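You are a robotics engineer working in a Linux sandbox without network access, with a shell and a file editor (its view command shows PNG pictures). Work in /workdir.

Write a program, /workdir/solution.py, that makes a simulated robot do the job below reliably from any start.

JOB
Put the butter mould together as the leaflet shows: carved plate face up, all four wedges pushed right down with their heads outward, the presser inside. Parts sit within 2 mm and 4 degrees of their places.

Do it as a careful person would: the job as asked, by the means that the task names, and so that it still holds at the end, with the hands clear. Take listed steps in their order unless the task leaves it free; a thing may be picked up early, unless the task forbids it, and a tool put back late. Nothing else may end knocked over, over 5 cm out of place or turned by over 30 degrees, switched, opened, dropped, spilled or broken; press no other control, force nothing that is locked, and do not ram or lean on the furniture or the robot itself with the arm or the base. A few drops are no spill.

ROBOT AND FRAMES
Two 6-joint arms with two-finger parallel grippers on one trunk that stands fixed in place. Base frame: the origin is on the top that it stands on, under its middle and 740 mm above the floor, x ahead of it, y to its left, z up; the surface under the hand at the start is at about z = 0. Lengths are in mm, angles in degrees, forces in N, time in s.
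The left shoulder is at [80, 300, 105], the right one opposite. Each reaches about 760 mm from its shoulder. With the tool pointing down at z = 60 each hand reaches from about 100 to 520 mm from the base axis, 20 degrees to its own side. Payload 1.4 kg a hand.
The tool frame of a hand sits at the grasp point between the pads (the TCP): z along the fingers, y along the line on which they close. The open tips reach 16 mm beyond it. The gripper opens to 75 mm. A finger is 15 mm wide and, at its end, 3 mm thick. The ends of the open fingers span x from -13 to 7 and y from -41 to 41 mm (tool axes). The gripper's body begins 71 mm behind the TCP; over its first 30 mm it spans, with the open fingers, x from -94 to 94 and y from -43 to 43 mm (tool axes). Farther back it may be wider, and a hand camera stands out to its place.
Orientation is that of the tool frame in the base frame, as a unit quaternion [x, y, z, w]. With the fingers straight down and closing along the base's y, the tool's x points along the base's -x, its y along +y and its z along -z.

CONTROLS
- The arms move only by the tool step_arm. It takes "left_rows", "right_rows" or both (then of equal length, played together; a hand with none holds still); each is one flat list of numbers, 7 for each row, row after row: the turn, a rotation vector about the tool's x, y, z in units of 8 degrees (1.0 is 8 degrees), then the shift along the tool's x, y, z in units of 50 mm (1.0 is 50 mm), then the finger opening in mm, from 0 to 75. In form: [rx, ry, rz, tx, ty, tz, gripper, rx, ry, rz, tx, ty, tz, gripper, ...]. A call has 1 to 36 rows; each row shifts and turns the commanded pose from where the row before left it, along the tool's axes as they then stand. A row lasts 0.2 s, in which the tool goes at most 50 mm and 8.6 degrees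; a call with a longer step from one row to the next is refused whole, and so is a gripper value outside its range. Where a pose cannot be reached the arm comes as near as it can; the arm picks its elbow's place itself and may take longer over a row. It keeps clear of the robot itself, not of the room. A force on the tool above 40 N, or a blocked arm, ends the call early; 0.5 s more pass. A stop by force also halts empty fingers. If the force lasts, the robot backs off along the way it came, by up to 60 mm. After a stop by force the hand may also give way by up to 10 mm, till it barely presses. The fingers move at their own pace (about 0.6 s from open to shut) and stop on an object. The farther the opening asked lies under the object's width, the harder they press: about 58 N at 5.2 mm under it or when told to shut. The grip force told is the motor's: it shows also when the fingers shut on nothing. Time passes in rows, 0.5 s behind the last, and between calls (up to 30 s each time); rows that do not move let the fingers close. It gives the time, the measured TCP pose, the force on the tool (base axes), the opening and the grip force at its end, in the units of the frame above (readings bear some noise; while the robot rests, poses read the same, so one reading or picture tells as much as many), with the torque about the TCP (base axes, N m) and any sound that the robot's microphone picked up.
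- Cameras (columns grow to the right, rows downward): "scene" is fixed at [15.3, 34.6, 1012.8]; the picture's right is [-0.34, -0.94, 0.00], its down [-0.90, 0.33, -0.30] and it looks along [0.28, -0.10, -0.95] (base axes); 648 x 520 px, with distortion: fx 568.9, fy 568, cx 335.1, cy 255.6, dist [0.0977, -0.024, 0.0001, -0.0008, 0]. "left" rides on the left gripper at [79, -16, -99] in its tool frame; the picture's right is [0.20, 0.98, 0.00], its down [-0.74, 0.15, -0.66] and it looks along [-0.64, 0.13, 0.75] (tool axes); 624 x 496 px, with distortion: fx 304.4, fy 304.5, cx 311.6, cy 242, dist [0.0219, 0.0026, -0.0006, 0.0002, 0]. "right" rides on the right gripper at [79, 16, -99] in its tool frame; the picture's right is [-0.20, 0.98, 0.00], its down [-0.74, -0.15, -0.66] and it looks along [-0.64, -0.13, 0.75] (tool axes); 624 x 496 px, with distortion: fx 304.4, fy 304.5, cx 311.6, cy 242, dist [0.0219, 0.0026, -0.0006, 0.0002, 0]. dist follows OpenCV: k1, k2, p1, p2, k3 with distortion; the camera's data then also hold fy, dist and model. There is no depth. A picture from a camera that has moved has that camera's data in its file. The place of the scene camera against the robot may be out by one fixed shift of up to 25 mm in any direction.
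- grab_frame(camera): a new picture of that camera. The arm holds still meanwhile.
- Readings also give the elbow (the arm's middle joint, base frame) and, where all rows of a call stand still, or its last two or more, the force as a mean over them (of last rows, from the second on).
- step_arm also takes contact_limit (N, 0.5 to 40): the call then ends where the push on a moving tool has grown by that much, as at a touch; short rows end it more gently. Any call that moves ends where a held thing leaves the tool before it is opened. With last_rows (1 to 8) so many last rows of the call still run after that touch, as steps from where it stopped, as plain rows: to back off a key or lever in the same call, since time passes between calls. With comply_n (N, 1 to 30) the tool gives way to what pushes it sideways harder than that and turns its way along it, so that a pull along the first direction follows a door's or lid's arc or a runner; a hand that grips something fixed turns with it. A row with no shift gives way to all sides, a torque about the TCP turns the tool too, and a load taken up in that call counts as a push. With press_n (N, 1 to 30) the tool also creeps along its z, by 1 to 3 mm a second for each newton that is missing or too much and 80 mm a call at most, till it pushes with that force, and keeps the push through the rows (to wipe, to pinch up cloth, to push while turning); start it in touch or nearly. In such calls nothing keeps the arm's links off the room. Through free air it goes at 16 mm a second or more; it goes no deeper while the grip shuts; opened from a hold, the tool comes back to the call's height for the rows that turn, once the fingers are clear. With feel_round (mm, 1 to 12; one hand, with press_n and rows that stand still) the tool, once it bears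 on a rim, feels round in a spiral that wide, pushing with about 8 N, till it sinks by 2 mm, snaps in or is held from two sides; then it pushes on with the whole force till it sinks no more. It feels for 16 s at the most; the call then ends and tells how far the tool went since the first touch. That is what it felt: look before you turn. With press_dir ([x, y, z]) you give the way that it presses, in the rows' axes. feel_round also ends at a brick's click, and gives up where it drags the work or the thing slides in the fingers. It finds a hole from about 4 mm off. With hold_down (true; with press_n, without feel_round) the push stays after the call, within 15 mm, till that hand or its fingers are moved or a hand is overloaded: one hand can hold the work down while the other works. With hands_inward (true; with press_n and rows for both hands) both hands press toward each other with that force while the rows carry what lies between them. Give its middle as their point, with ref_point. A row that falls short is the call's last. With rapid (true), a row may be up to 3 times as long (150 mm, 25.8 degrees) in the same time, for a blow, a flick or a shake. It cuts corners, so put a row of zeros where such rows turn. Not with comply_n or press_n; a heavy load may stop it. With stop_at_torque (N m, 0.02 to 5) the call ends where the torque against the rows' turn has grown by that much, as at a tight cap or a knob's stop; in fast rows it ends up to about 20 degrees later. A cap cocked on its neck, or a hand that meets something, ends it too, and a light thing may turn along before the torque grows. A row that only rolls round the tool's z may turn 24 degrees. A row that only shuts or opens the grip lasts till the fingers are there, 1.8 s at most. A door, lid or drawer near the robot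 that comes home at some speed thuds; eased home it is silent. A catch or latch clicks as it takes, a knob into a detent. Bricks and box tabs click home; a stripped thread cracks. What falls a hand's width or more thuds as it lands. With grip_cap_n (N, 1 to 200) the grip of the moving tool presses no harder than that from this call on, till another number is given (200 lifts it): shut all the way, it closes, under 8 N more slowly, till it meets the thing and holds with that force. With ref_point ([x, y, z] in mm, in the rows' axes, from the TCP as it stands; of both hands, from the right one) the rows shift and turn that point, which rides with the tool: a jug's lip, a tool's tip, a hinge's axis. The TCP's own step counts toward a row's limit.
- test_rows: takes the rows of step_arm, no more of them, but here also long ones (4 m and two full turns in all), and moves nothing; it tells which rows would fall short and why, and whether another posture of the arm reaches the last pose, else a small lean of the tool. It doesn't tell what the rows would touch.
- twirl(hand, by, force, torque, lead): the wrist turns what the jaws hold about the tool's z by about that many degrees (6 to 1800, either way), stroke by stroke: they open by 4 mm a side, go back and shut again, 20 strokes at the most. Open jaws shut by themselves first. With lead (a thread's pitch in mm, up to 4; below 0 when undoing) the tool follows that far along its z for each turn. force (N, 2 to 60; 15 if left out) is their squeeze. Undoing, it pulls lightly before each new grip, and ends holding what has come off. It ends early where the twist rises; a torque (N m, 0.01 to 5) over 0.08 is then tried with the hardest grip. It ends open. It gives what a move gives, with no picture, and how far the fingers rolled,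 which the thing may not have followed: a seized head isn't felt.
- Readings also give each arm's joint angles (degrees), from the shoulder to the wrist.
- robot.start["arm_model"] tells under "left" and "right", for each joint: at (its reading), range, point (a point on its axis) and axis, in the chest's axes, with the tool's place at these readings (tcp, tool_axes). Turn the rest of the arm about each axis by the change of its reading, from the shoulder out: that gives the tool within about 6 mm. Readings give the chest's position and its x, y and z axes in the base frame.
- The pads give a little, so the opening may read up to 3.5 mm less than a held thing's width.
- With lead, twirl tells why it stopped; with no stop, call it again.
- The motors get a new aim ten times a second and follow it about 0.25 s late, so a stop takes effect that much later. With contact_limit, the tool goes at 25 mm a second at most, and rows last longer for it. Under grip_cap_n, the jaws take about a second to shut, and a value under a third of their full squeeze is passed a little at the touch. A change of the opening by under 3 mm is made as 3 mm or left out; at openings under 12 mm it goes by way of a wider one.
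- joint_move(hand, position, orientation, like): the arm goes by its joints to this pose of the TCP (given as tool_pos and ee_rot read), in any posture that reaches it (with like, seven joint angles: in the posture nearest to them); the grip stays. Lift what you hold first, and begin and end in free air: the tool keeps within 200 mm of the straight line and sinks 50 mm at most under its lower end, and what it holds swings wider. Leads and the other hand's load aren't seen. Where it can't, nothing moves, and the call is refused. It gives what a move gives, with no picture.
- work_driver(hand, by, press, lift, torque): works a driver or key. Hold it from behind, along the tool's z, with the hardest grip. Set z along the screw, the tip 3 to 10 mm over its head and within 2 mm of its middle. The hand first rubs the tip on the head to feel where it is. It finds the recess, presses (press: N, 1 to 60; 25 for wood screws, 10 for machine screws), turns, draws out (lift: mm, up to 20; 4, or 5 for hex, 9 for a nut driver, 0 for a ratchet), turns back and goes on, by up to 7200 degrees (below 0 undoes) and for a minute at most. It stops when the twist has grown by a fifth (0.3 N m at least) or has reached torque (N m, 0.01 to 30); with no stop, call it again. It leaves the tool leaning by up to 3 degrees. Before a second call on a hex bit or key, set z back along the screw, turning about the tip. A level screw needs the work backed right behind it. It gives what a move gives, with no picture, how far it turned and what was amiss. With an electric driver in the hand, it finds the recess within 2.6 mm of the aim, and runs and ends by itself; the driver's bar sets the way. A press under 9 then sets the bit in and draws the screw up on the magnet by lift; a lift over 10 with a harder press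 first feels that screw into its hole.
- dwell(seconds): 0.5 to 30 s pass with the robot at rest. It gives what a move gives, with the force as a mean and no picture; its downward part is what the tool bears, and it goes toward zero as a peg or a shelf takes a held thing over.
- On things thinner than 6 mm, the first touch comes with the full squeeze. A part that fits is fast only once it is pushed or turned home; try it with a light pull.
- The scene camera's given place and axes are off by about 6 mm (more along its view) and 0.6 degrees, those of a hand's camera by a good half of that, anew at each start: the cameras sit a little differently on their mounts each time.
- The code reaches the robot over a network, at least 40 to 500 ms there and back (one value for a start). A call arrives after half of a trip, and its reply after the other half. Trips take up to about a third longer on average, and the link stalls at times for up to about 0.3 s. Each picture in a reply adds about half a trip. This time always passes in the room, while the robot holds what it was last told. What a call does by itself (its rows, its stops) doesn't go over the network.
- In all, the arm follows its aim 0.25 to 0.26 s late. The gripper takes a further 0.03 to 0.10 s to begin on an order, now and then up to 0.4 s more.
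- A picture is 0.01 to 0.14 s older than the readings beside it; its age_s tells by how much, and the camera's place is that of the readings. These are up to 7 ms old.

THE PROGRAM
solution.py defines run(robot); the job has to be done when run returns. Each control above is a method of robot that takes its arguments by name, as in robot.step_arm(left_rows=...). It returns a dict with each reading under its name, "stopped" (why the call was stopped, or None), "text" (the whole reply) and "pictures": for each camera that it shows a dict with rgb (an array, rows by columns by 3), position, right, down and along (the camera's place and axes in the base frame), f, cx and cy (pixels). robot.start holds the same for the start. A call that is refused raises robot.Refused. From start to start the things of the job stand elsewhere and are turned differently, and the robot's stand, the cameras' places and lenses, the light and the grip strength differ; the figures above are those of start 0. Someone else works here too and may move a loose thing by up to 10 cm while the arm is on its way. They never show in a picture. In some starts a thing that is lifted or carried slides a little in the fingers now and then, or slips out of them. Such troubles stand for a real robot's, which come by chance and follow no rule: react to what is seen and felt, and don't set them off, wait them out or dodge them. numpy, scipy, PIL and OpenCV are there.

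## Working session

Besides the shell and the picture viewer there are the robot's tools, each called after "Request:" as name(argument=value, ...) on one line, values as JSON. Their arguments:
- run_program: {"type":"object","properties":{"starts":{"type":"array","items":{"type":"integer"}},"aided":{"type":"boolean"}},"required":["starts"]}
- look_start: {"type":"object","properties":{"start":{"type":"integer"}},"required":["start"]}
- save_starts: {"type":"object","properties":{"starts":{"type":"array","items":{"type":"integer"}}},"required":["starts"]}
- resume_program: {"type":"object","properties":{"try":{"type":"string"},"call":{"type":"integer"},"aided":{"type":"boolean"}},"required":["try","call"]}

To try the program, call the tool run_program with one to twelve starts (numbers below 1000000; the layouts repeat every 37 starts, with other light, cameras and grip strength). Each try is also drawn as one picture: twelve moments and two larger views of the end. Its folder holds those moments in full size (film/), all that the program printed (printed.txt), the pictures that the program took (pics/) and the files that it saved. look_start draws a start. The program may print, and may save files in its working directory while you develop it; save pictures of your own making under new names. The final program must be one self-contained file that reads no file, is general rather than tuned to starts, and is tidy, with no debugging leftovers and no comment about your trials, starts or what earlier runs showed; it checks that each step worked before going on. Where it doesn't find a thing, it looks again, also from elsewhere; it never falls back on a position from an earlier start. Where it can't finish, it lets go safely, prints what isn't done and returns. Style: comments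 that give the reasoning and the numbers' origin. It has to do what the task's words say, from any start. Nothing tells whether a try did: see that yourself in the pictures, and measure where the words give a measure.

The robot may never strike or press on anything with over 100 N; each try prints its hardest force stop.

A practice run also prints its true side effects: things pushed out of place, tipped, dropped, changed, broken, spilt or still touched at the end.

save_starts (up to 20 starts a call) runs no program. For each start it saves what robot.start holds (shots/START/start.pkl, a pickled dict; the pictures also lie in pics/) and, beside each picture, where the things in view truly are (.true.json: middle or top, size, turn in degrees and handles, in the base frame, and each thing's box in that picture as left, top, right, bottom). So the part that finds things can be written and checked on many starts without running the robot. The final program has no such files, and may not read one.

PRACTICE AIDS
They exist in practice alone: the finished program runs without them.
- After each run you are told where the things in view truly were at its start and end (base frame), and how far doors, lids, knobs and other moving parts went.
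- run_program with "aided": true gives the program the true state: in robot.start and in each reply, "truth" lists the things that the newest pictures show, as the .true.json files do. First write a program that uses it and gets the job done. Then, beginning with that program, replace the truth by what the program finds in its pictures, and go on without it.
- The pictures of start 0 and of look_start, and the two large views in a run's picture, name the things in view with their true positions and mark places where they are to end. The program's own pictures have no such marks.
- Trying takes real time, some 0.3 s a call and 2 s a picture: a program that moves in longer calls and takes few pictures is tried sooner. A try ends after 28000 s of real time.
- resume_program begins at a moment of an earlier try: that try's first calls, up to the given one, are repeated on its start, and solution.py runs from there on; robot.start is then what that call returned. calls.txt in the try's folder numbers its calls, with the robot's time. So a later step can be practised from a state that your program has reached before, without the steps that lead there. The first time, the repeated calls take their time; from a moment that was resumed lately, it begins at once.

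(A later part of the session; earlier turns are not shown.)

```bash
cd /workdir; cat dev/src/70_plan.py
```

```text
# ---------------------------------------------------------------------------
# Planning: which hand takes which part, how, and to which seat
# ---------------------------------------------------------------------------


class Grip:
    """The tool's pose in a part's frame. Leaning about the closing line is what extends an arm's reach.

    A part that stands on its edge may be tipped by the closing fingers; reach is where they close.
    """

    def __init__(self, pose, width, opening, cost=0.0, tipped=0):
        self.pose, self.width, self.opening, self.cost = pose, width, opening, cost
        self.reach = type(self)(rx(tipped) @ pose, width, opening + 10) if tipped else self


class Pinch(Grip):
    """A makeshift grip on a part that has fallen or stands far off; the other hand then takes it over."""


def from_above(point, yaws, width, opening, toward_camera=0.0, penalty=0.0, tips=(0,)):
    return [Grip(shift(*point) @ rz(yaw) @ shift(-toward_camera) @ ry(lean) @ DOWN, width, opening,
                 (lean / 20) ** 2 + penalty + abs(tipped) / 2, tipped)
            for yaw in yaws for lean in range(-65, 41, 5) for tipped in tips]


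GRIPS = {
    # Off its middle, the plate can be taken from right in front of an arm's foot.
    "plate": [grip for x in (0, -40, 40) for grip in from_above((x, 0, TIP + 1.5), (0, 180), 56, 75, 0, abs(x) / 8)],
    # Held 15 mm off its middle, a side shows its near tenon to the camera.
    "side": from_above((0, 0, 60), (0, 180), 15, 32, 15, tips=(0, -6, 6)),
    "end": from_above((0, 0, 66), (0, 180), 14, 30, 5, tips=(0, -6, 6)),
    "wedge": from_above((10, 0, 70), (0, 180), 7, 25) + from_above((9.8, 0, 70), (90, 270), 20, 33, penalty=1),
    "presser": from_above((0, 0, 74), range(0, 360, 15), 28, 55),
    # A leaning hand clears the wedges only near the block's end.
    "block": from_above((0, 0, 24), (0, 180), 44, 66) + from_above((0, 0, 24), (0, 180), 44, 66, 45, 1),
}


def pinches(points, closing, width, opening, penalty=0.0, tips=(0,), angles=range(5, 360, 10)):
    """Grips from all round that close on these points along the y axis of the turn closing; deep ones are firmer."""
    return [Pinch(shift(*point) @ closing @ rz(half) @ ry(angle) @ shift(z=depth - TIP), width, opening,
                  penalty + 6 / (2 + depth), tipped)
            for point, half, angle, depth, tipped in itertools.product(points, (0, 180), angles, (0, 2, 5, 10), tips)]


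# The penalties grow with the leverage that the part's weight has on the pads.
LENGTHWISE, THROUGH, UPRIGHT = rz(90), np.eye(4), rx(90)
PICKS = {
    "plate": pinches([(s * 45, 0, 5.5) for s in BOTH], THROUGH, 56, 75)
    + pinches([(s * 63, 0, 5.5) for s in BOTH], UPRIGHT, 11, 28),
    "side": pinches([(s * 40, 0, 35) for s in BOTH], UPRIGHT, 70, 75, 3)
    + pinches([(s * 81, 0, 35.2) for s in BOTH], UPRIGHT, 24, 40, 5)
    + pinches([(x, 0, z) for x in (-60, 0, 60) for z in (7, 63)], THROUGH, 15, 27, 2),
    # The mortises take the fingertips.
    "end": pinches([(0, 0, 30)], LENGTHWISE, 56.8, 67)
    + pinches([(s * 52.3, 0, 30) for s in BOTH], LENGTHWISE, 15.4, 26, 3)
    + pinches([(x, 0, z) for x in (-53, 0, 53) for z in (7, 69 - x * x / 250)], THROUGH, 14, 26, 2)
    # Tipped toward its arm, and leaning till the camera is 3 mm over the top, a hand reaches 20 mm farther.
    + pinches([(s * 53, 0, 59) for s in BOTH], THROUGH, 14, 38, 4, (-12, 12), (-113, 113)),
    # The shaft tapers by 6.8 degrees.
    "wedge": pinches([(5.2, 0, 26)], ry(3.4) @ LENGTHWISE, 10.4, 24) + pinches([(5.2, 0, 26)], THROUGH, 7, 22)
    + pinches([(9.8, 0, 56)], LENGTHWISE, 19.6, 33) + pinches([(9.8, 0, 56)], THROUGH, 7, 22),
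    "presser": pinches([(s * 45, 0, 7) for s in BOTH], THROUGH, 56, 75)
    + pinches([(s * 62, 0, 7) for s in BOTH], UPRIGHT, 14, 30),
    "block": [],
}


def fingertips_on(point):
    """Poses in which the shut fingers' lowest edge touches a point."""
    edge = FINGER_POINTS * (1, 0, 1)
    pushes = from_above(point, (0, 90, 180, 270), 0, 0)
    for push in pushes:
        points = apply(push.pose, edge)
        push.pose = shift(*point - points[points[:, 2] < points[:, 2].min() + 0.5].mean(0)) @ push.pose
    return pushes


PUSHES = fingertips_on((8, 0, 74))
# How far a part must rise, without turning, to come free of where it stands.
LIFT = {"plate": 15, "side": 18, "end": 18, "wedge": 30, "presser": 15, "block": 15}


class Seat:
    """A place for a part, on a holder or on the table (None).

    poses: one, or two where the part fits either way round. From there, hover is
    the shift at which it is free of all else, and gate the shift just short of the
    first touch. rim is the height of the last edge that it must get past, and last
    the height at which it is let go.
    """

    def __init__(self, kind, holder, poses, hover, gate, rim=0.0, last=0.0):
        self.kind, self.holder, self.poses, self.rim, self.last = kind, holder, poses, rim, last
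        self.hover, self.gate = np.array(hover, float), np.array(gate, float)

    def frame(self):
        return self.holder.pose() if self.holder else np.eye(4)

    def way_in(self, pose):
        return [self.frame() @ shift(*step) @ pose for step in (self.hover, self.gate, (0, 0, self.last))]


def mould_seats(board):
    """The leaflet's steps in order, each with its seats."""
    def either_way(x, y, z, yaw=0):
        return [shift(x, y, z) @ rz(yaw + half) for half in (0, 180)]

    # The wedge's head comes to rest on the tenon, and its back against the end. It is
    # let go 15 mm early, because leaning fingers would meet the end's top.
    wedge_z = GROOVE_FLOOR + TENON_TOP - 37.8
    return [
        [Seat("plate", board, either_way(0, 0, BOARD_TOP), (0, 0, 18), (0, 0, 12), 5)],
        [Seat("side", board, either_way(0, y * SIDE_Y, GROOVE_FLOOR), (0, 4 * y, 22), (0, 0, 9), 5) for y in BOTH],
        [Seat("end", board, either_way(x * 77, 0, BOARD_TOP, 90), (x * 50, 0, 10), (x * 45, 0, 2)) for x in BOTH],
        [Seat("wedge", board, [shift(x * 85, y * SIDE_Y, wedge_z) @ rz(90 - 90 * x)], (x * 6, 0, 46), (x, 0, 42),
              37.8, 15) for x in BOTH for y in BOTH],
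        [Seat("presser", board, either_way(0, 0, PLATE_TOP), (0, 0, 73), (0, 0, 69), 54)]]


def table_seat(thing, pose):
    return Seat(thing.kind, None, [pose], (0, 0, 25), (0, 0, 8))


class Plan:
    """A hand's grip on a part, and the seat and pose to take it to; without a seat it is only picked up."""

    def __init__(self, cost, hand, part, grip, seat=None, pose=None):
        self.cost, self.hand, self.part, self.grip, self.seat, self.pose = cost, hand, part, grip, seat, pose

    def tool(self, step):
        """Where the tool must be for the held part to be at its seat, moved by step in the holder's axes."""
        return self.seat.frame() @ step @ self.pose @ inv(self.part.values[self.part])

    def miss(self):
        """The part's shift and turn from its seat, in the holder's axes."""
        pose = inv(self.seat.frame()) @ self.part.pose()
        return np.r_[pose[:3, 3] - self.pose[:3, 3], vector_of(pose @ inv(self.pose))[3:]]

    def begun(self):
        """Whether the part is between its seat's gate and the seat. Out of a shallow seat it is better lifted."""
        miss, gate = self.miss(), self.seat.gate
        along = np.clip(miss[:3] @ gate / (gate @ gate), 0, 0.92)
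        return norm(gate) > 20 and norm(miss[:3] - along * gate) < 5 and norm(miss[3:]) < 10

    def done(self):
        """Whether the part is in its seat, as far as pictures tell; they show heights less well."""
        miss, seat, corners = self.miss(), self.seat, self.part.solid.corners
        rise = (apply(inv(seat.frame()) @ self.part.pose(), corners) - apply(self.pose, corners))[:, 2].max()
        if self.part.kind == "wedge":
            # It need only stand in its mortise, to be pushed down later; pulled out, it could lift the mould.
            return norm(miss[:2]) < 6 and rise < seat.rim - 3 and norm(miss[3:]) < 18
        return norm(miss[:2]) < 2 and rise < 3 + seat.rim / 10 and norm(miss[3:]) < 4


def grips_for(part):
    if part.held:
        return [Grip(inv(part.values[part]), part.grip.width, min(part.grip.width + 14, 75))]
    return GRIPS[part.kind]


def strain(bench, part, poses, grips=None):
    """A cost for each hand and grip with the part at all these poses: high near a joint's limit."""
    grips = grips or grips_for(part)
    tools = np.array(poses)[..., None, :, :] @ np.array([grip.pose for grip in grips])
    rooms = np.stack([hand.joints(tools)[1] for hand in bench.hands], -2).min(0)
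    least = 0.5 if part.held or isinstance(grips[0], Pinch) else 3
    return np.where(rooms > least, 12 / np.maximum(rooms, least), np.inf)


def access(bench, part, poses, ignore=(), grips=None):
    """The strain, but infinite where the open hand would touch something on the last of its way."""
    costs, grips = strain(bench, part, poses, grips), grips or grips_for(part)
    slack = 2 if part.held else 0   # a part that is held already must go where it can
    # For a pinch, a narrow gap or one finger nearly under the other will do as a last resort.
    awkward = 30 if isinstance(grips[0], Pinch) else np.inf
    for h, g in zip(*np.nonzero(np.isfinite(costs))):
        tools, points = np.array(poses) @ grips[g].pose, bench.hands[h].points(grips[g].opening)
        points = np.vstack([apply(tool, points) for tool in tools]
                           + [apply(tools[-1], points) + height * way_off(tools[-1]) for height in (8, 18, 30)])
        tilt = abs(tools[-1][2, 1])
        if tilt > 0.96 or points[:, 2].min() < 0.5 - slack or trespasses(bench.hands[h], points) \
                or (gap := bench.clearance(points, ignore, 3.0) + slack) < 1:
            costs[h, g] = np.inf
        elif tilt > 0.85 or gap < 2:
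            costs[h, g] += awkward
    return costs


def taking(bench, part, grips=None):
    if part.root.held:
        return np.array([[0.0 if hand is part.parent else np.inf] for hand in bench.hands])
    here, grips = part.pose(), grips or GRIPS[part.kind]
    reaches = [grip.reach for grip in grips]
    lifted = strain(bench, part, [shift(z=LIFT[part.kind]) @ here], reaches)
    # A grip that has missed is not soon tried again in the same way.
    bodies = np.array([apply(here @ grip.pose, BODY.middle) for grip in grips])
    misses = sum(np.linalg.norm(bodies - body, axis=1) < 50 for body in bench.missed)
    return np.maximum(access(bench, part, [here], (), reaches), lifted) + [grip.cost for grip in grips] + 8 * misses


def placing(bench, part, seat, grips=None):
    return np.array([access(bench, part, seat.way_in(pose), bench.group(part), grips) for pose in seat.poses])


def cheapest(bench, part, seat, costs):
    p, h, g = np.unravel_index(costs.argmin(), costs.shape)
    return Plan(costs[p, h, g], bench.hands[h], part, grips_for(part)[g], seat, seat.poses[p])


def free_spots(bench, thing, rest):
    """Poses on the table, between the arms and short of the leaflet, with room for the thing."""
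    points = np.vstack([apply(rest @ inv(thing.pose()) @ member.pose(), member.solid.points[::4])
                        for member in bench.group(thing)])
    # A part that has fallen needs room for a hand all round it.
    fallen = [other.pose()[:2, 3] for other in bench.obstacles([thing]) if other.fallen]
    spots = [shift(x, y) @ rz(yaw) for x in range(190, 400, 40) for y in range(-400, 401, 40)
             if all(norm(place - (x, y)) > 200 for place in fallen) for yaw in range(0, 360, 15)]

    def fits(there):
        return there[:, 0].max() < AHEAD - 40 and np.abs(there[:, 1]).max() < bench.aside - 60 \
            and bench.off_leaflet(there) and bench.clearance(there, bench.group(thing), 30) > 25

    return np.array([spot @ rest for spot in spots if fits(apply(spot, points))]).reshape(-1, 4, 4)


def detour(bench, mover, part, seats, rest=np.eye(4)):
    """A move to a spot on the table from which the part can reach the seats, or None.

    The mover is the part itself, or the block in which it stands.
    """
    spots, take = free_spots(bench, mover, rest), taking(bench, mover)
    costs = (strain(bench, mover, [spots, shift(z=25) @ spots]) + take).min((1, 2), initial=np.inf)
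    spots, costs = spots[np.isfinite(costs)], costs[np.isfinite(costs)]
    costs += np.linalg.norm(spots[:, :2, 3] - mover.pose()[:2, 3], axis=1) / 200
    if seats and len(spots):
        # What comes next is judged as if the hand had let go.
        before, parent = bench.belief.state(), mover.parent
        there = spots @ inv(mover.pose()) @ part.pose()
        bench.put(mover, None, shift(z=-500), 0)
        again = strain(bench, part, [there, shift(z=LIFT[part.kind]) @ there])
        again += [grip.cost for grip in GRIPS[part.kind]]
        onward = np.array([(again + placing(bench, part, seat).min(0)).min((1, 2)) for seat in seats])
        mover.parent = parent
        bench.belief.restore(before)
        # Serving one seat matters most; failing that, a spot where the next grip is easy helps.
        costs += np.minimum(onward.min(0), 50 + again.min((1, 2))) + np.minimum(onward, 25).sum(0) * (mover is not part)
    for spot in spots[np.argsort(costs)[:40]]:
        seat = table_seat(mover, spot)
        plan = cheapest(bench, mover, seat, take + placing(bench, mover, seat))
        if np.isfinite(plan.cost):
            return plan
    return None


def putting_down(bench, part, seats=()):
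    """A move that puts a held part on the table: as it would rest there, or else as it hangs under the hand."""
    hanging = shift(z=-apply(DOWN, bench.moving_points(part.parent))[:, 2].min()) @ DOWN @ bench.values[part]
    for rest in [rest @ rz(half) for half in (0, 180) for rest in RESTS[part.kind]] + [hanging]:
        if plan := detour(bench, part, part, seats, rest):
            return plan
    raise Setback(f"the {part.kind} can't be put down")


def direct_plan(bench, parts, seats):
    """The easiest move to a seat. Like parts go to whichever seats leave the easiest moves for all of them."""
    takes = [taking(bench, part) for part in parts]
    places = [placing(bench, parts[0], seat) for seat in seats]
    plans = [[cheapest(bench, part, seat, take + place) for seat, place in zip(seats, places)]
             for part, take in zip(parts, takes)]
    choices = [[row[k] for row, k in zip(plans, order)]
               for order in itertools.permutations(range(len(seats)), len(parts))]
    plan = min(min(choices, key=lambda choice: sum(min(plan.cost, 50) for plan in choice)), key=lambda plan: plan.cost)
    return plan if np.isfinite(plan.cost) else None


# ---------------------------------------------------------------------------
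# Planning for a part that has to change hands
# ---------------------------------------------------------------------------

STAND_OFF = 60.0   # how far back along its fingers a hand waits


class Handover:
    """The part's pose in the air between the arms, and the grip with which the other hand takes it there."""

    def __init__(self, cost, hand, part, grip, pose):
        self.cost, self.hand, self.part, self.grip, self.pose = cost, hand, part, grip, pose


def meeting_poses(part, safe):
    """Poses turned every way, midway between the arms and over the safe height."""
    random = np.random.default_rng(0)
    poses = np.tile(np.eye(4), (40000, 1, 1))
    poses[:, :3, :3] = Rotation.from_quat(random.standard_normal((len(poses), 4))).as_matrix()
    poses[:, :3, 3] = random.uniform((240, -70, 160), (400, 70, 340), (len(poses), 3))
    poses = poses @ shift(*-part.solid.middle)
    return poses[(poses[:, 2, :3] @ part.solid.corners.T).min(1) + poses[:, 2, 3] > safe]


def way_to_meeting(hand, tool):
    """The joints' path from the folded arm, turned straight ahead, to where a hand waits short of a pose."""
    return np.linspace(PARKED * [0, 1, 1, 1, 1, 1], hand.joints(tool @ shift(z=-STAND_OFF))[0], 40)


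def apart(points, others):
    return cKDTree(points).query(others, distance_upper_bound=50)[0].min()


def handover(bench, giver, part, held, wishes):
    """The best way to pass a part, held with that grip, to the other hand; wishes are (cost, grip) for that hand."""
    taker, safe = bench.other(giver), bench.safe_height()
    # Margins shrink once the part is held, so that what was planned stays possible with the grip as it came out.
    margin = 0.5 if part.held else 1.0

    def rooms(hand, tools):
        """How far the joints stay from their limits, where the wrist is on its own side and over the work."""
        wrists = tools[:, :3, 3] - 200 * tools[:, :3, 2]
        return np.minimum(hand.joints(tools)[1], hand.joints(tools @ shift(z=-STAND_OFF))[1]) \
            * (SIGN[hand.side] * wrists[:, 1] > 60 + 10 * margin) * (wrists[:, 2] > safe + 50)

    def swept(hand, grip):
        return np.vstack([apply(grip.pose @ shift(z=-back), hand.points(grip.opening)) for back in (0, 15, 35, 60)])

    def arrives(hand, grip, pose, others):
        path = way_to_meeting(hand, pose @ grip.pose)[::3]
        points = np.vstack([apply(hand.pose(q=q), hand.points(grip.opening)) for q in path])
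        return points[:, 2].min() > safe and bench.in_free_air(hand, points) \
            and apart(apply(pose, others), points) > 25 * margin

    poses, options = meeting_poses(part, safe), []
    room = rooms(giver, poses @ held.pose)
    poses, room = poses[room > 8 * margin], room[room > 8 * margin]
    for cost, grip in sorted(wishes, key=lambda wish: wish[0]):
        if options and cost > min(option.cost for option in options):
            break
        if apart(swept(giver, held), swept(taker, grip)) < 10 * margin:
            continue
        both = np.minimum(room, rooms(taker, poses @ grip.pose))
        for k in np.argsort(-both)[:int(8 / margin ** 2)]:
            if both[k] > 8 * margin and all(
                    arrives(hand, one, poses[k], np.vstack([part.solid.points, swept(bench.other(hand), other)]))
                    for hand, one, other in ((giver, held, grip), (taker, grip, held))):
                options.append(Handover(cost + 40 / both[k], taker, part, grip, poses[k]))
                break
    return min(options, key=lambda option: option.cost, default=None)


def wishes_for(bench, part, seats):
    """For each hand, (cost, grip) for the grips in which it would be of use to get a part."""
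    grips = [grip for grip in GRIPS[part.kind] if grip.reach is grip]
    costs = np.min([placing(bench, part, seat, grips).min(0) for seat in seats], 0)
    if part.kind == "wedge":
        # A wedge can't be stood on the table; it may have to change hands twice.
        spare = [(40, grip) for grip in PICKS["wedge"] if grip.cost < 1 and grip.width < 15 and grip.pose[2, 3] < 35]
    else:
        spare, costs = [], np.minimum(costs, 25)
    return {hand: [(cost + grip.cost, grip) for cost, grip in zip(row, grips) if np.isfinite(cost)] + spare
            for hand, row in zip(bench.hands, costs)}


def picking(bench, part, seats):
    """The best way to pick a part up, if possible such that the other hand can take it over; or None."""
    if not PICKS[part.kind]:
        return None
    grips, wishes = PICKS[part.kind], wishes_for(bench, part, seats)
    costs, plans = taking(bench, part, grips), []
    for h, g in zip(*np.unravel_index(np.argsort(costs, None)[:60], costs.shape)):
        hand = bench.hands[h]
        if not np.isfinite(costs[h, g]) or len(plans) > 7:
            break
        if not any(plan.hand is hand and norm(plan.grip.pose - grips[g].pose) < 8 for plan in plans):
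            onward = handover(bench, hand, part, grips[g], wishes[bench.other(hand)])
            plans.append(Plan(costs[h, g] + (onward.cost if onward else 100), hand, part, grips[g]))
    return min(plans, key=lambda plan: plan.cost, default=None)


def plan_for(bench, parts, seats):
    """A move for one of these like parts: to a seat, to a better spot, into a hand or into the other; or None."""
    part, plan = parts[0], None
    if not (part.held and isinstance(part.grip, Pinch)):
        mover = bench.block if part.parent is bench.block and not part.fallen else part
        plan = direct_plan(bench, parts, seats) or (mover.kind != "wedge" and detour(bench, mover, part, seats))
    if not plan and part.held:
        wishes = wishes_for(bench, part, seats)[bench.other(part.parent)]
        return handover(bench, part.parent, part, grips_for(part)[0], wishes) or putting_down(bench, part, seats)
    return plan or picking(bench, part, seats)


def clearing(bench, part):
    """A move that takes the nearest neighbour out of the way of the hand that wants a part, or None."""
    points = apply(part.pose(), part.solid.points)
    gaps = {thing: apart(points, apply(thing.pose(), thing.solid.points)) for thing in bench.obstacles([part])
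            if thing.kind not in ("board", "rack", "wedge") and thing.parent is not bench.board}
    moves = (detour(bench, thing, thing, []) for thing in sorted(gaps, key=gaps.get) if gaps[thing] < 50)
    return next(filter(None, moves), None)


def part_way_in(bench, parts, seats):
    """A plan to take hold of one of these parts that is in one of these seats, or part way in; or None."""
    for part, seat in itertools.product(parts, seats):
        for pose in seat.poses:
            if part.parent is bench.board and Plan(0, None, part, None, seat, pose).begun():
                costs = taking(bench, part) + access(bench, part, [seat.frame() @ pose], [part])
                h, g = np.unravel_index(costs.argmin(), costs.shape)
                if np.isfinite(costs[h, g]):
                    return Plan(costs[h, g], bench.hands[h], part, GRIPS[part.kind][g], seat, pose)
    return None


def next_plan(bench, parts, seats):
    """The next move of a step: a held part first, then one that is part way in, then one that has fallen."""
    held = [part for part in parts if part.held]
    if not held and (plan := part_way_in(bench, parts, seats)):
        return plan
    groups = [[part] for part in parts if part.fallen] + [[part for part in parts if not part.fallen]]
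    moves = itertools.chain((plan_for(bench, group, seats) for group in ([held] if held else groups) if group),
                            (clearing(bench, part) for part in parts if not held))
    if plan := next(filter(None, moves), None):
        return plan
    raise Setback(f"no hand can move the {parts[0].kind}")
```

```bash
cd /workdir; cat dev/src/15_shapes.py dev/src/40_world.py; cat dev/ed.py; grep -n "Setback" dev/src/50_hand.py
```

```text
# ---------------------------------------------------------------------------
# The shapes, as measured in close pictures. A part's x runs along it and its
# origin is the middle of its underside; a wedge's origin is the tip of its
# straight back, and its head stands out toward +x.
# ---------------------------------------------------------------------------

BOTH = (-1, 1)
BOARD_TOP, GROOVE_FLOOR, PLATE_TOP = 16.0, 11.0, 27.0
SIDE_Y = 36.5        # the middle of the grooves and of the mortises
SHOULDER_X = 70.0    # where a side's tenons begin
TENON_TOP = 47.2
RACK_FLOOR, RACK_SLOTS = 8.0, (-78, -26, 26, 78)
PLACES_IN_RACK = [shift(x, 0, RACK_FLOOR) @ rz(90) for x in RACK_SLOTS]  # the sides, then the ends
PLACES_IN_BLOCK = [shift(x, 0, 6) @ ry(1) for x in (-64.5, -26.5, 11.5, 49.5)]


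def circle(x, radius, z):
    return [(x + radius * np.cos(a), radius * np.sin(a), z) for a in np.linspace(0, 2 * np.pi, 13)]


def board_shape():
    pieces = [box(-135, 135, -62, 62, 0, GROOVE_FLOOR), box(-70.7, 70.7, -28.4, 28.4, GROOVE_FLOOR, BOARD_TOP)]
    for s in BOTH:
        pieces += [box(s * 70.7, s * 135, -62, 62, GROOVE_FLOOR, BOARD_TOP),
                   box(-70.7, 70.7, s * 44.6, s * 62, GROOVE_FLOOR, BOARD_TOP),
                   lathe([(3, BOARD_TOP), (3, 20.5), (1.3, 24)], s * 52, 12)]
    return Solid(pieces)


def side_shape():
    pieces = [box(-SHOULDER_X, SHOULDER_X, -7.5, 7.5, 0, 70)]
    low, top = TENON_TOP - 24, TENON_TOP
    for s in BOTH:
        chamfer = box(s * 110, s * 110, -5, 5, low + 2.5, top - 2.5)[4:]
        pieces += [box(s * SHOULDER_X, s * 83.6, -7.5, 7.5, low, top),
                   box(s * 83.6, s * 97, 4, 7.5, low, top), box(s * 83.6, s * 97, -7.5, -4, low, top),
                   np.vstack([box(s * 97, s * 106.7, -7.5, 7.5, low, top), chamfer])]
    return Solid(pieces)


def end_shape():
    low, top = 17.0, 42.5
    arch = [(s * x, z) for x, z in ((60, top), (60, 59.7), (45, 70.1), (22, 75.2)) for s in BOTH] + [(0, 76)]
    return Solid([box(-60, 60, -7, 7, 0, low), box(-28.4, 28.4, -7, 7, low, top), prism(arch, -7, 7)]
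                 + [box(s * 44.6, s * 60, -7, 7, low, top) for s in BOTH])


def wedge_shape():
    return Solid([prism([(0, 0), (7.3, 0), (11.8, 37.8), (0, 37.8)], -3.5, 3.5),
                  prism([(0, 37.8), (19.6, 37.8), (19.6, 67.7), (15.4, 74), (0, 74)], -3.5, 3.5)], step=1.5)


def presser_shape():
    base = np.vstack([box(-67, 67, -26, 26, 0, 0)[::2], box(-69, 69, -28, 28, 2, 14)])
    return Solid([base, lathe([(13, 14), (10, 20.5)]), lathe([(10, 20.5), (10, 48.5)]),
                  lathe([(10, 48.5), (14, 59), (14, 80.5), (9, 83.5), (1, 84)])])


def rack_shape():
    return Solid([box(-95, 95, -55, 55, 0, RACK_FLOOR)]
                 + [box(x + s * 8.7, x + s * 15, -55, 55, RACK_FLOOR, 20) for x in RACK_SLOTS for s in BOTH])


SHAPES = {
    "board": board_shape(),
    "plate": Solid([box(-69, 69, -28, 28, 0, 11)], marks=[circle(s * 52, 4, 11) for s in BOTH]),
    "side": side_shape(),
    "end": end_shape(),
    "wedge": wedge_shape(),
    "presser": presser_shape(),
    "block": Solid([box(-80, 80, -22, 22, 0, 30)]),
    "rack": rack_shape(),
}
# The ways in which a thing may lie on the table: upright, or fallen on its face.
RESTS = {kind: [np.eye(4)] for kind in SHAPES}
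RESTS["side"].append(shift(0, 35, 7.5) @ rx(90))
RESTS["end"].append(shift(0, 38, 7) @ rx(90))
RESTS["wedge"] += [shift(0, 37 * s, 3.5) @ rx(90 * s) for s in BOTH]
HOLDERS, TOPPLING = ("board", "block", "rack"), ("side", "end", "wedge")
# The camera pole and the arms' feet.
STAND = Solid([box(-45, 45, -45, 45, 0, 1000)] + [lathe([(66, 0), (66, 150)], 60) + (0, s * 300, 0) for s in BOTH],
              edges=False)
# An A3 sheet that leans back on its prop; the origin is the middle of its lower edge.
LEAFLET_LEAN = 26.8
LEAFLET = Solid([np.array([(210 * s, y, z) for s in BOTH for y, z in ((0, 0), (134, 265), (193, 0))], float)],
                edges=False)


def finger_shape(sign):
    """A finger in the tool's frame, with its pad at y = 0. Levels: z, near edge, far edge, pad, back."""
    levels = [(14, 6.7, -4, -0.3, 2.5), (1.2, 6.9, -17.4, 0.1, 4.6), (-13.2, 7.2, -28.6, 0.5, 7),
              (-43.3, 7.3, -52.1, 1.4, 19.4), (-54, 7.4, -60.5, 1.7, 23.8)]
    rings = [box(far, near, sign * pad, sign * back, z, z)[::2] for z, near, far, pad, back in levels]
    return Solid([np.vstack(pair) for pair in zip(rings, rings[1:])], step=1.5)


def grid(x0, x1, y0, y1, z0, z1, step=12):
    """Points on the faces of a box."""
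    axes = [np.linspace(a, b, int(np.ceil(abs(b - a) / step)) + 1) for a, b in ((x0, x1), (y0, y1), (z0, z1))]
    points = np.array(list(itertools.product(*axes)))
    return points[((points == (x0, y0, z0)) | (points == (x1, y1, z1))).any(1)]


FINGERS = {sign: finger_shape(sign) for sign in BOTH}
# What of the gripper's body may stand between its camera and the work.
BODY = Solid([box(-94, 12, -66, 66, -100, -54)], edges=False)
GRIPPER = [FINGERS[-1], FINGERS[1], BODY]
TIP = 16.0  # how far the fingertips reach beyond the TCP
# For keeping clear: a finger, and the left hand's body, wrist motor, camera and camera arm, 3 mm too large.
FINGER_POINTS = np.vstack([FINGERS[1].points[::3], box(-4, 7, 0, 3, TIP, TIP), grid(-62, 8, 2, 24, -62, -62)])
HAND_POINTS = np.vstack([grid(-97, 15, -46, 46, -101, -68), grid(-80, -8, -36, 36, -200, -101, 25),
                         grid(67, 110, -37, 3, -127, -80), grid(0, 70, -8, -8, -125, -125)])

# ---------------------------------------------------------------------------
# What is known: the arms' errors and the things' places, in one Kalman filter
# ---------------------------------------------------------------------------


class Setback(Exception):
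    """A step did not work; it may be tried again."""


class Unknown:
    """Six numbers that pictures correct. This one is a pose, corrected in its own frame."""

    def moved(self, value, delta):
        return value @ pose_of(delta)


class Offsets(Unknown):
    def moved(self, value, delta):
        return value + delta


class Thing(Unknown):
    """A thing with its pose in its parent's frame: the table (None), another thing or a hand."""

    def __init__(self, kind, values):
        self.kind, self.solid, self.values = kind, SHAPES[kind], values
        self.parent, self.seat, self.grip = None, None, None
        self.last_place = None   # where to look first when it has gone
        self.taken_from = None   # where it stood when it was first taken
        self.home = None         # the holder in which it last stood, and its pose there

    @property
    def root(self):
        return self.parent.root if isinstance(self.parent, Thing) else self

    @property
    def known(self):
        return self.root in self.values

    @property
    def held(self):
        return isinstance(self.parent, Hand)

    @property
    def fallen(self):
        return self.pose()[2, 2] < 0.95   # leaning by more than the 18 degrees that a slot allows

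    def moved(self, value, delta):
        # A held thing shifts and turns about the pads, and a loose one on the table.
        if self.held:
            return pose_of(delta) @ value
        if self.parent is None:
            return shift(*value[:3, 3]) @ pose_of(delta) @ shift(*-value[:3, 3]) @ value
        return value @ pose_of(delta)

    def pose(self, values=None):
        values = values or self.values
        if self not in values:
            raise Setback(f"the {self.kind} is not where it was")
        return values[self] if self.parent is None else self.parent.pose(values) @ values[self]

    def forget(self):
        self.last_place = self.pose()[:2, 3]
        self.parent = self.seat = None
        del self.values[self]


class Belief:
    """The values of all unknowns, and their joint covariance."""

    def __init__(self):
        self.values, self.slots, self.covariance = {}, {}, np.zeros((0, 0))

    def enrol(self, key):
        self.slots[key] = len(self.covariance) + np.arange(6)
        self.covariance = np.pad(self.covariance, (0, 6))
        return key

    def declare(self, key, value, spread):
        """Starts afresh with this value, give or take spread."""
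        self.values[key] = value
        self.fade(key, 0.0, spread)

    def fade(self, key, keep, spread):
        """Keeps that share of the unknown's error and adds new doubt to it."""
        slot = self.slots[key]
        self.covariance[slot] *= keep
        self.covariance[:, slot] *= keep
        self.covariance[slot, slot] += np.square(spread)

    def loosen(self, key, spread):
        self.fade(key, 1.0, spread)

    def whiten(self, keys):
        """A matrix that turns independent unit errors in these keys into errors of all unknowns."""
        slots = np.concatenate([self.slots[key] for key in keys])
        variances, axes = np.linalg.eigh(self.covariance[np.ix_(slots, slots)])
        counts = variances > 1e-4
        return self.covariance[:, slots] @ (axes[:, counts] / np.sqrt(variances[counts]))

    def tried(self, keys, delta):
        return {**self.values, **{key: key.moved(self.values[key], delta[self.slots[key]]) for key in keys}}

    def absorb(self, gain, x, information):
        self.values.update(self.tried(list(self.values), gain @ x))
        self.covariance -= gain @ (np.eye(len(x)) - np.linalg.inv(information)) @ gain.T

    def state(self):
        return dict(self.values), self.covariance.copy()

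    def restore(self, state):
        self.values.clear()
        self.values.update(state[0])
        self.covariance = state[1].copy()
def P(f): return f if f.startswith('/') else '/workdir/dev/'+f if f.startswith('src/') or f=='debug.py' else '/workdir/dev/src/'+f
def sub(f,a,b,n=1):
    f=P(f); s=open(f).read()
    if a not in s: print('NOT FOUND',f,a[:70]); return
    open(f,'w').write(s.replace(a,b,n))
def between(f,a,b,new):
    f=P(f); s=open(f).read()
    if a not in s or (b and b not in s[s.index(a):]): print('NOT FOUND',f,a[:60],'...',b); open('/tmp/unapplied.txt','a').write(new); return
    i=s.index(a); j=s.index(b,i) if b else len(s); open(f,'w').write(s[:i]+new+s[j:])
94:                raise Setback(str(reason)) from reason
105:                raise Setback(f"the {part.kind} has slipped out of the fingers")
107:                raise Setback(reply["stopped"] or short[0])
145:            raise Setback("out of reach")
174:            raise Setback("out of reach")
```

```bash
cd /workdir; cat dev/src/50_hand.py; ls dev; ls -d */ | head -30; ls runs 2>/dev/null | tail -3
```

```text
# ---------------------------------------------------------------------------
# One arm. Poses outside this class are true poses; the robot's readings
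# differ from them by joint offsets, which the pictures reveal.
# ---------------------------------------------------------------------------

# The readings are "mostly 2 to 6 degrees" off, most of it in the wrist.
OFFSET_SPREAD = np.array([1.0, 1.5, 2.0, 2.5, 2.5, 4.0])
# What the offsets leave unexplained: backlash and bending (mm, degrees).
SLACK_SPREAD = np.array([2.0, 2.0, 2.0, 0.7, 0.7, 0.7])
# A hand camera sits off its given place by a good half of 6 mm and 0.6 degrees.
MOUNT_SPREAD = np.array([2.0, 2.0, 4.0, 0.35, 0.35, 0.35])
# mm in a row of 0.2 s; the robot allows 50 mm and 8.6 degrees.
FAST, SLOW, CREEP = 42.0, 10.0, 2.5
MOST_TURN = 7.5
OVER = 34.0   # so far short of a grip, the fingertips are still clear of the part
# Degrees for each joint, a little more than its friction holds back; the signs
# make the joints' effects on the tool nearly cancel.
SHAKE = np.array([0.7, 1.1, -1.1, 1.0, -1.0, -0.8])
DYING_AWAY = (-0.88, 0.72, -0.58, 0.47, -0.38, 0.28, -0.16, 0.0)


def way_off(tool):
    """The direction nearest to straight up in which open fingers slide off what is between them."""
    return unit(np.array([0, 0, 1.001]) - tool[2, 1] * tool[:3, 1])


class Hand:
    def __init__(self, robot, side, belief):
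        self.robot, self.side, self.belief, self.values = robot, side, belief, belief.values
        self.note(robot.start)
        self.aim, self.opening = self.q.copy(), 75.0
        self.load, self.load_gap = None, 0.0
        self.droop = np.zeros(6)   # how far the aim must lie beyond the joints, through weight
        self.q_seen = self.q.copy()
        self.lens = View(robot.start["pictures"][side])
        self.given_mount = inv(forward(side, self.q)) @ self.lens.given
        self.offsets, self.slack, self.mount = map(belief.enrol, (Offsets(), Unknown(), Unknown()))
        belief.declare(self.offsets, np.zeros(6), OFFSET_SPREAD)
        belief.declare(self.slack, np.eye(4), SLACK_SPREAD)
        belief.declare(self.mount, self.given_mount, MOUNT_SPREAD)
        # The offsets are such that the fingertips are only "some millimetres" off.
        gain = belief.whiten([self.offsets])
        slopes = np.array([forward(side, self.q + 0.01 * column)[:3, 3] - forward(side, self.q)[:3, 3]
                           for column in gain[belief.slots[self.offsets]].T]).T / 0.01
        belief.absorb(gain, np.zeros(6), np.eye(6) + slopes.T @ slopes / 6.0 ** 2)

    def note(self, reply):
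        read = shift(*reply[self.side + "_tool_pos"])
        read[:3, :3] = Rotation.from_quat(reply[self.side + "_ee_rot"]).as_matrix()
        self.q, self.gap, self.time = inverse(self.side, read)[0], reply[self.side + "_finger_gap"], reply["t"]

    def pose(self, values=None, q=None):
        values = values or self.values
        return forward(self.side, (self.q if q is None else q) + values[self.offsets]) @ values[self.slack]

    def camera(self, values=None):
        return self.pose(values) @ (values or self.values)[self.mount]

    def gripper(self, values=None):
        """The poses of the solids in GRIPPER."""
        return self.pose(values) @ [shift(y=-self.gap / 2), shift(y=self.gap / 2), np.eye(4)]

    def joints(self, tools):
        return inverse(self.side, tools @ inv(self.values[self.slack]), self.values[self.offsets])

    def points(self, opening):
        """Points on the fingers, the body, the wrist motor and the camera, in the tool's frame."""
        return np.vstack([HAND_POINTS * (1, SIGN[self.side], 1),
                          *((FINGER_POINTS + (0, opening / 2, 0)) * (1, sign, 1) for sign in BOTH)])

    def picture(self):
        """A new picture; its place also tells how far the joints have crept since the last reading."""
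        view = View(self.robot.grab_frame(camera=self.side)["pictures"][self.side])
        self.q = inverse(self.side, view.given @ inv(self.given_mount))[0]
        keep = 0.95 * np.exp(-np.abs(self.q - self.q_seen).max() / 50)
        self.values[self.slack] = pose_of(keep * vector_of(self.values[self.slack]))
        self.belief.fade(self.slack, keep, SLACK_SPREAD * np.sqrt(1 - keep ** 2))
        self.q_seen = self.q.copy()
        return view

    def play(self, aims):
        """Gives the joints these aims, one for each row."""
        for first in range(0, len(aims), 36):
            rows, before = [], self.aim
            for aim in aims[first:first + 36]:
                step = vector_of(inv(forward(self.side, self.aim)) @ forward(self.side, aim))
                rows += [*step[3:] / 8, *step[:3] / 50, self.opening]
                self.aim = aim
            try:
                reply = self.robot.step_arm(**{self.side + "_rows": [float(x) for x in rows]})
            except self.robot.Refused as reason:
                self.aim = before
                raise Setback(str(reason)) from reason
            self.note(reply)
            short = [key for key in reply if "out of reach" in key]
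            if reply["stopped"] or short:
                self.aim = self.q.copy()
            if self.load and self.gap < 0.6 * self.load_gap:
                part, self.load = self.load, None
                part.forget()
                # The stop comes about two rows after the slip.
                row = max(np.abs(np.array(aims) - self.q).max(1).argmin() - 2, 0)
                part.last_place += (self.pose(q=aims[row]) - self.pose())[:2, 3]
                raise Setback(f"the {part.kind} has slipped out of the fingers")
            if reply["stopped"] or short:
                raise Setback(reply["stopped"] or short[0])

    def follow(self, path, speed=FAST, shaking=False, settle=False):
        """Moves the joints along a closely sampled path, easing in and out.

        Friction leaves the tool up to 3 mm off its aim. A light shaking on the
        way, or one that dies away at the end (settle), brings that to 0.4 mm.
        """
        path = np.vstack([self.aim, np.array(path) + self.droop])
        tools = [forward(self.side, q) for q in path]
        steps = np.array([vector_of(inv(a) @ b) for a, b in zip(tools, tools[1:])])
        lengths = np.maximum(np.linalg.norm(steps[:, :3], axis=1) / speed,
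                             np.linalg.norm(steps[:, 3:], axis=1) / min(MOST_TURN, speed / 2))
        along = np.r_[0, np.cumsum(lengths + 1e-6)]
        for count in itertools.count(1):
            pace = np.minimum(np.minimum(np.arange(count) + 1, count - np.arange(count)) * SLOW / speed, 1)
            if pace.sum() >= along[-1]:
                break
        marks = np.cumsum(pace) / pace.sum() * along[-1]
        aims = np.array([np.interp(marks, along, column) for column in path.T]).T
        if shaking:
            aims[:-1] += 0.45 * np.outer((-1) ** np.arange(count - 1), SHAKE)
        if settle:
            aims = np.vstack([aims, aims[-1] + np.outer(DYING_AWAY, SHAKE)])
        self.play(np.clip(aims, LOWEST + 0.3, HIGHEST - 0.3))
        if settle:
            self.droop += 0.7 * (np.clip(self.aim - self.q, -4.5, 4.5) - self.droop)

    def line(self, *goals):
        """The joints' path for straight moves of the tool through these poses."""
        path, here = [], self.pose(q=self.aim - self.droop)
        for goal in goals:
            step = vector_of(inv(here) @ goal)
            count = int(max(norm(step[:3]) / 8, norm(step[3:]) / 3)) + 1
            path += [here @ pose_of(step * k / count) for k in range(1, count + 1)]
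            here = goal
        q, room = self.joints(np.array(path))
        if room.min() < -1:
            raise Setback("out of reach")
        return q

    def move(self, *goals, speed=SLOW, **how):
        self.follow(self.line(*goals), speed, **how)

    def grip(self, opening):
        self.opening = opening
        self.play([self.aim])

    def relax(self):
        """Takes the aim back to where the tool stands, so that it no longer pushes."""
        self.follow([self.q], SLOW)

    def lifted(self, tool, height):
        """The joints for the tool raised by so much, leaning outward as little as the arm's reach allows."""
        q, room = self.joints(tool)
        about = shift(*tool[:3, 3]) @ rz(q[0])
        first = min(height, OVER)
        leaning = shift(*first * way_off(tool)) @ shift(z=height - first) @ about @ LEANS @ inv(about) @ tool
        joints, rooms = self.joints(leaning)
        good = np.flatnonzero(rooms > min(3.0, room - 0.5))
        return joints[good[0]] if len(good) else None

    def sink(self, tool, height, settle=False):
        """Comes down from above till the hand is that high over a pose."""
        above = norm((self.pose() - tool)[:3, 3])
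        path = [self.lifted(tool, h) for h in np.linspace(above, height, int(abs(above - height) / 8) + 2)]
        if path[-1] is None:
            raise Setback("out of reach")
        self.follow([q for q in path if q is not None], 2 * SLOW, settle=settle)


LEANS = np.array([ry(-angle) for angle in np.arange(0, 75, 0.5)])
ba.pkl
ba_parts.py
base.py
bias.py
blind.py
build.py
crop.py
debug.py
drop.py
drop2.py
dry.py
ed.py
explib.py
feas.py
feas2.py
fin.py
fingerpar.py
hunt_lib.py
jam.py
jamtab.py
later
layouts.pkl
lk.py
mont.py
mv.py
params.py
pexp.py
pickplan.py
ride.py
rubs.py
seen.py
show_ba.py
sim.py
slides.py
solution_fallback.py
src
src_ctx10a
src_ctx11a
src_ctx2
src_ctx5
src_ctx7a
src_ctx8a
state.py
stick.py
tr.py
unlock.py
x1.py
x2.py
dev/
pics/
runs/
shots/
start0/
v/
040_start3022
040_start3025
040_start3028
```

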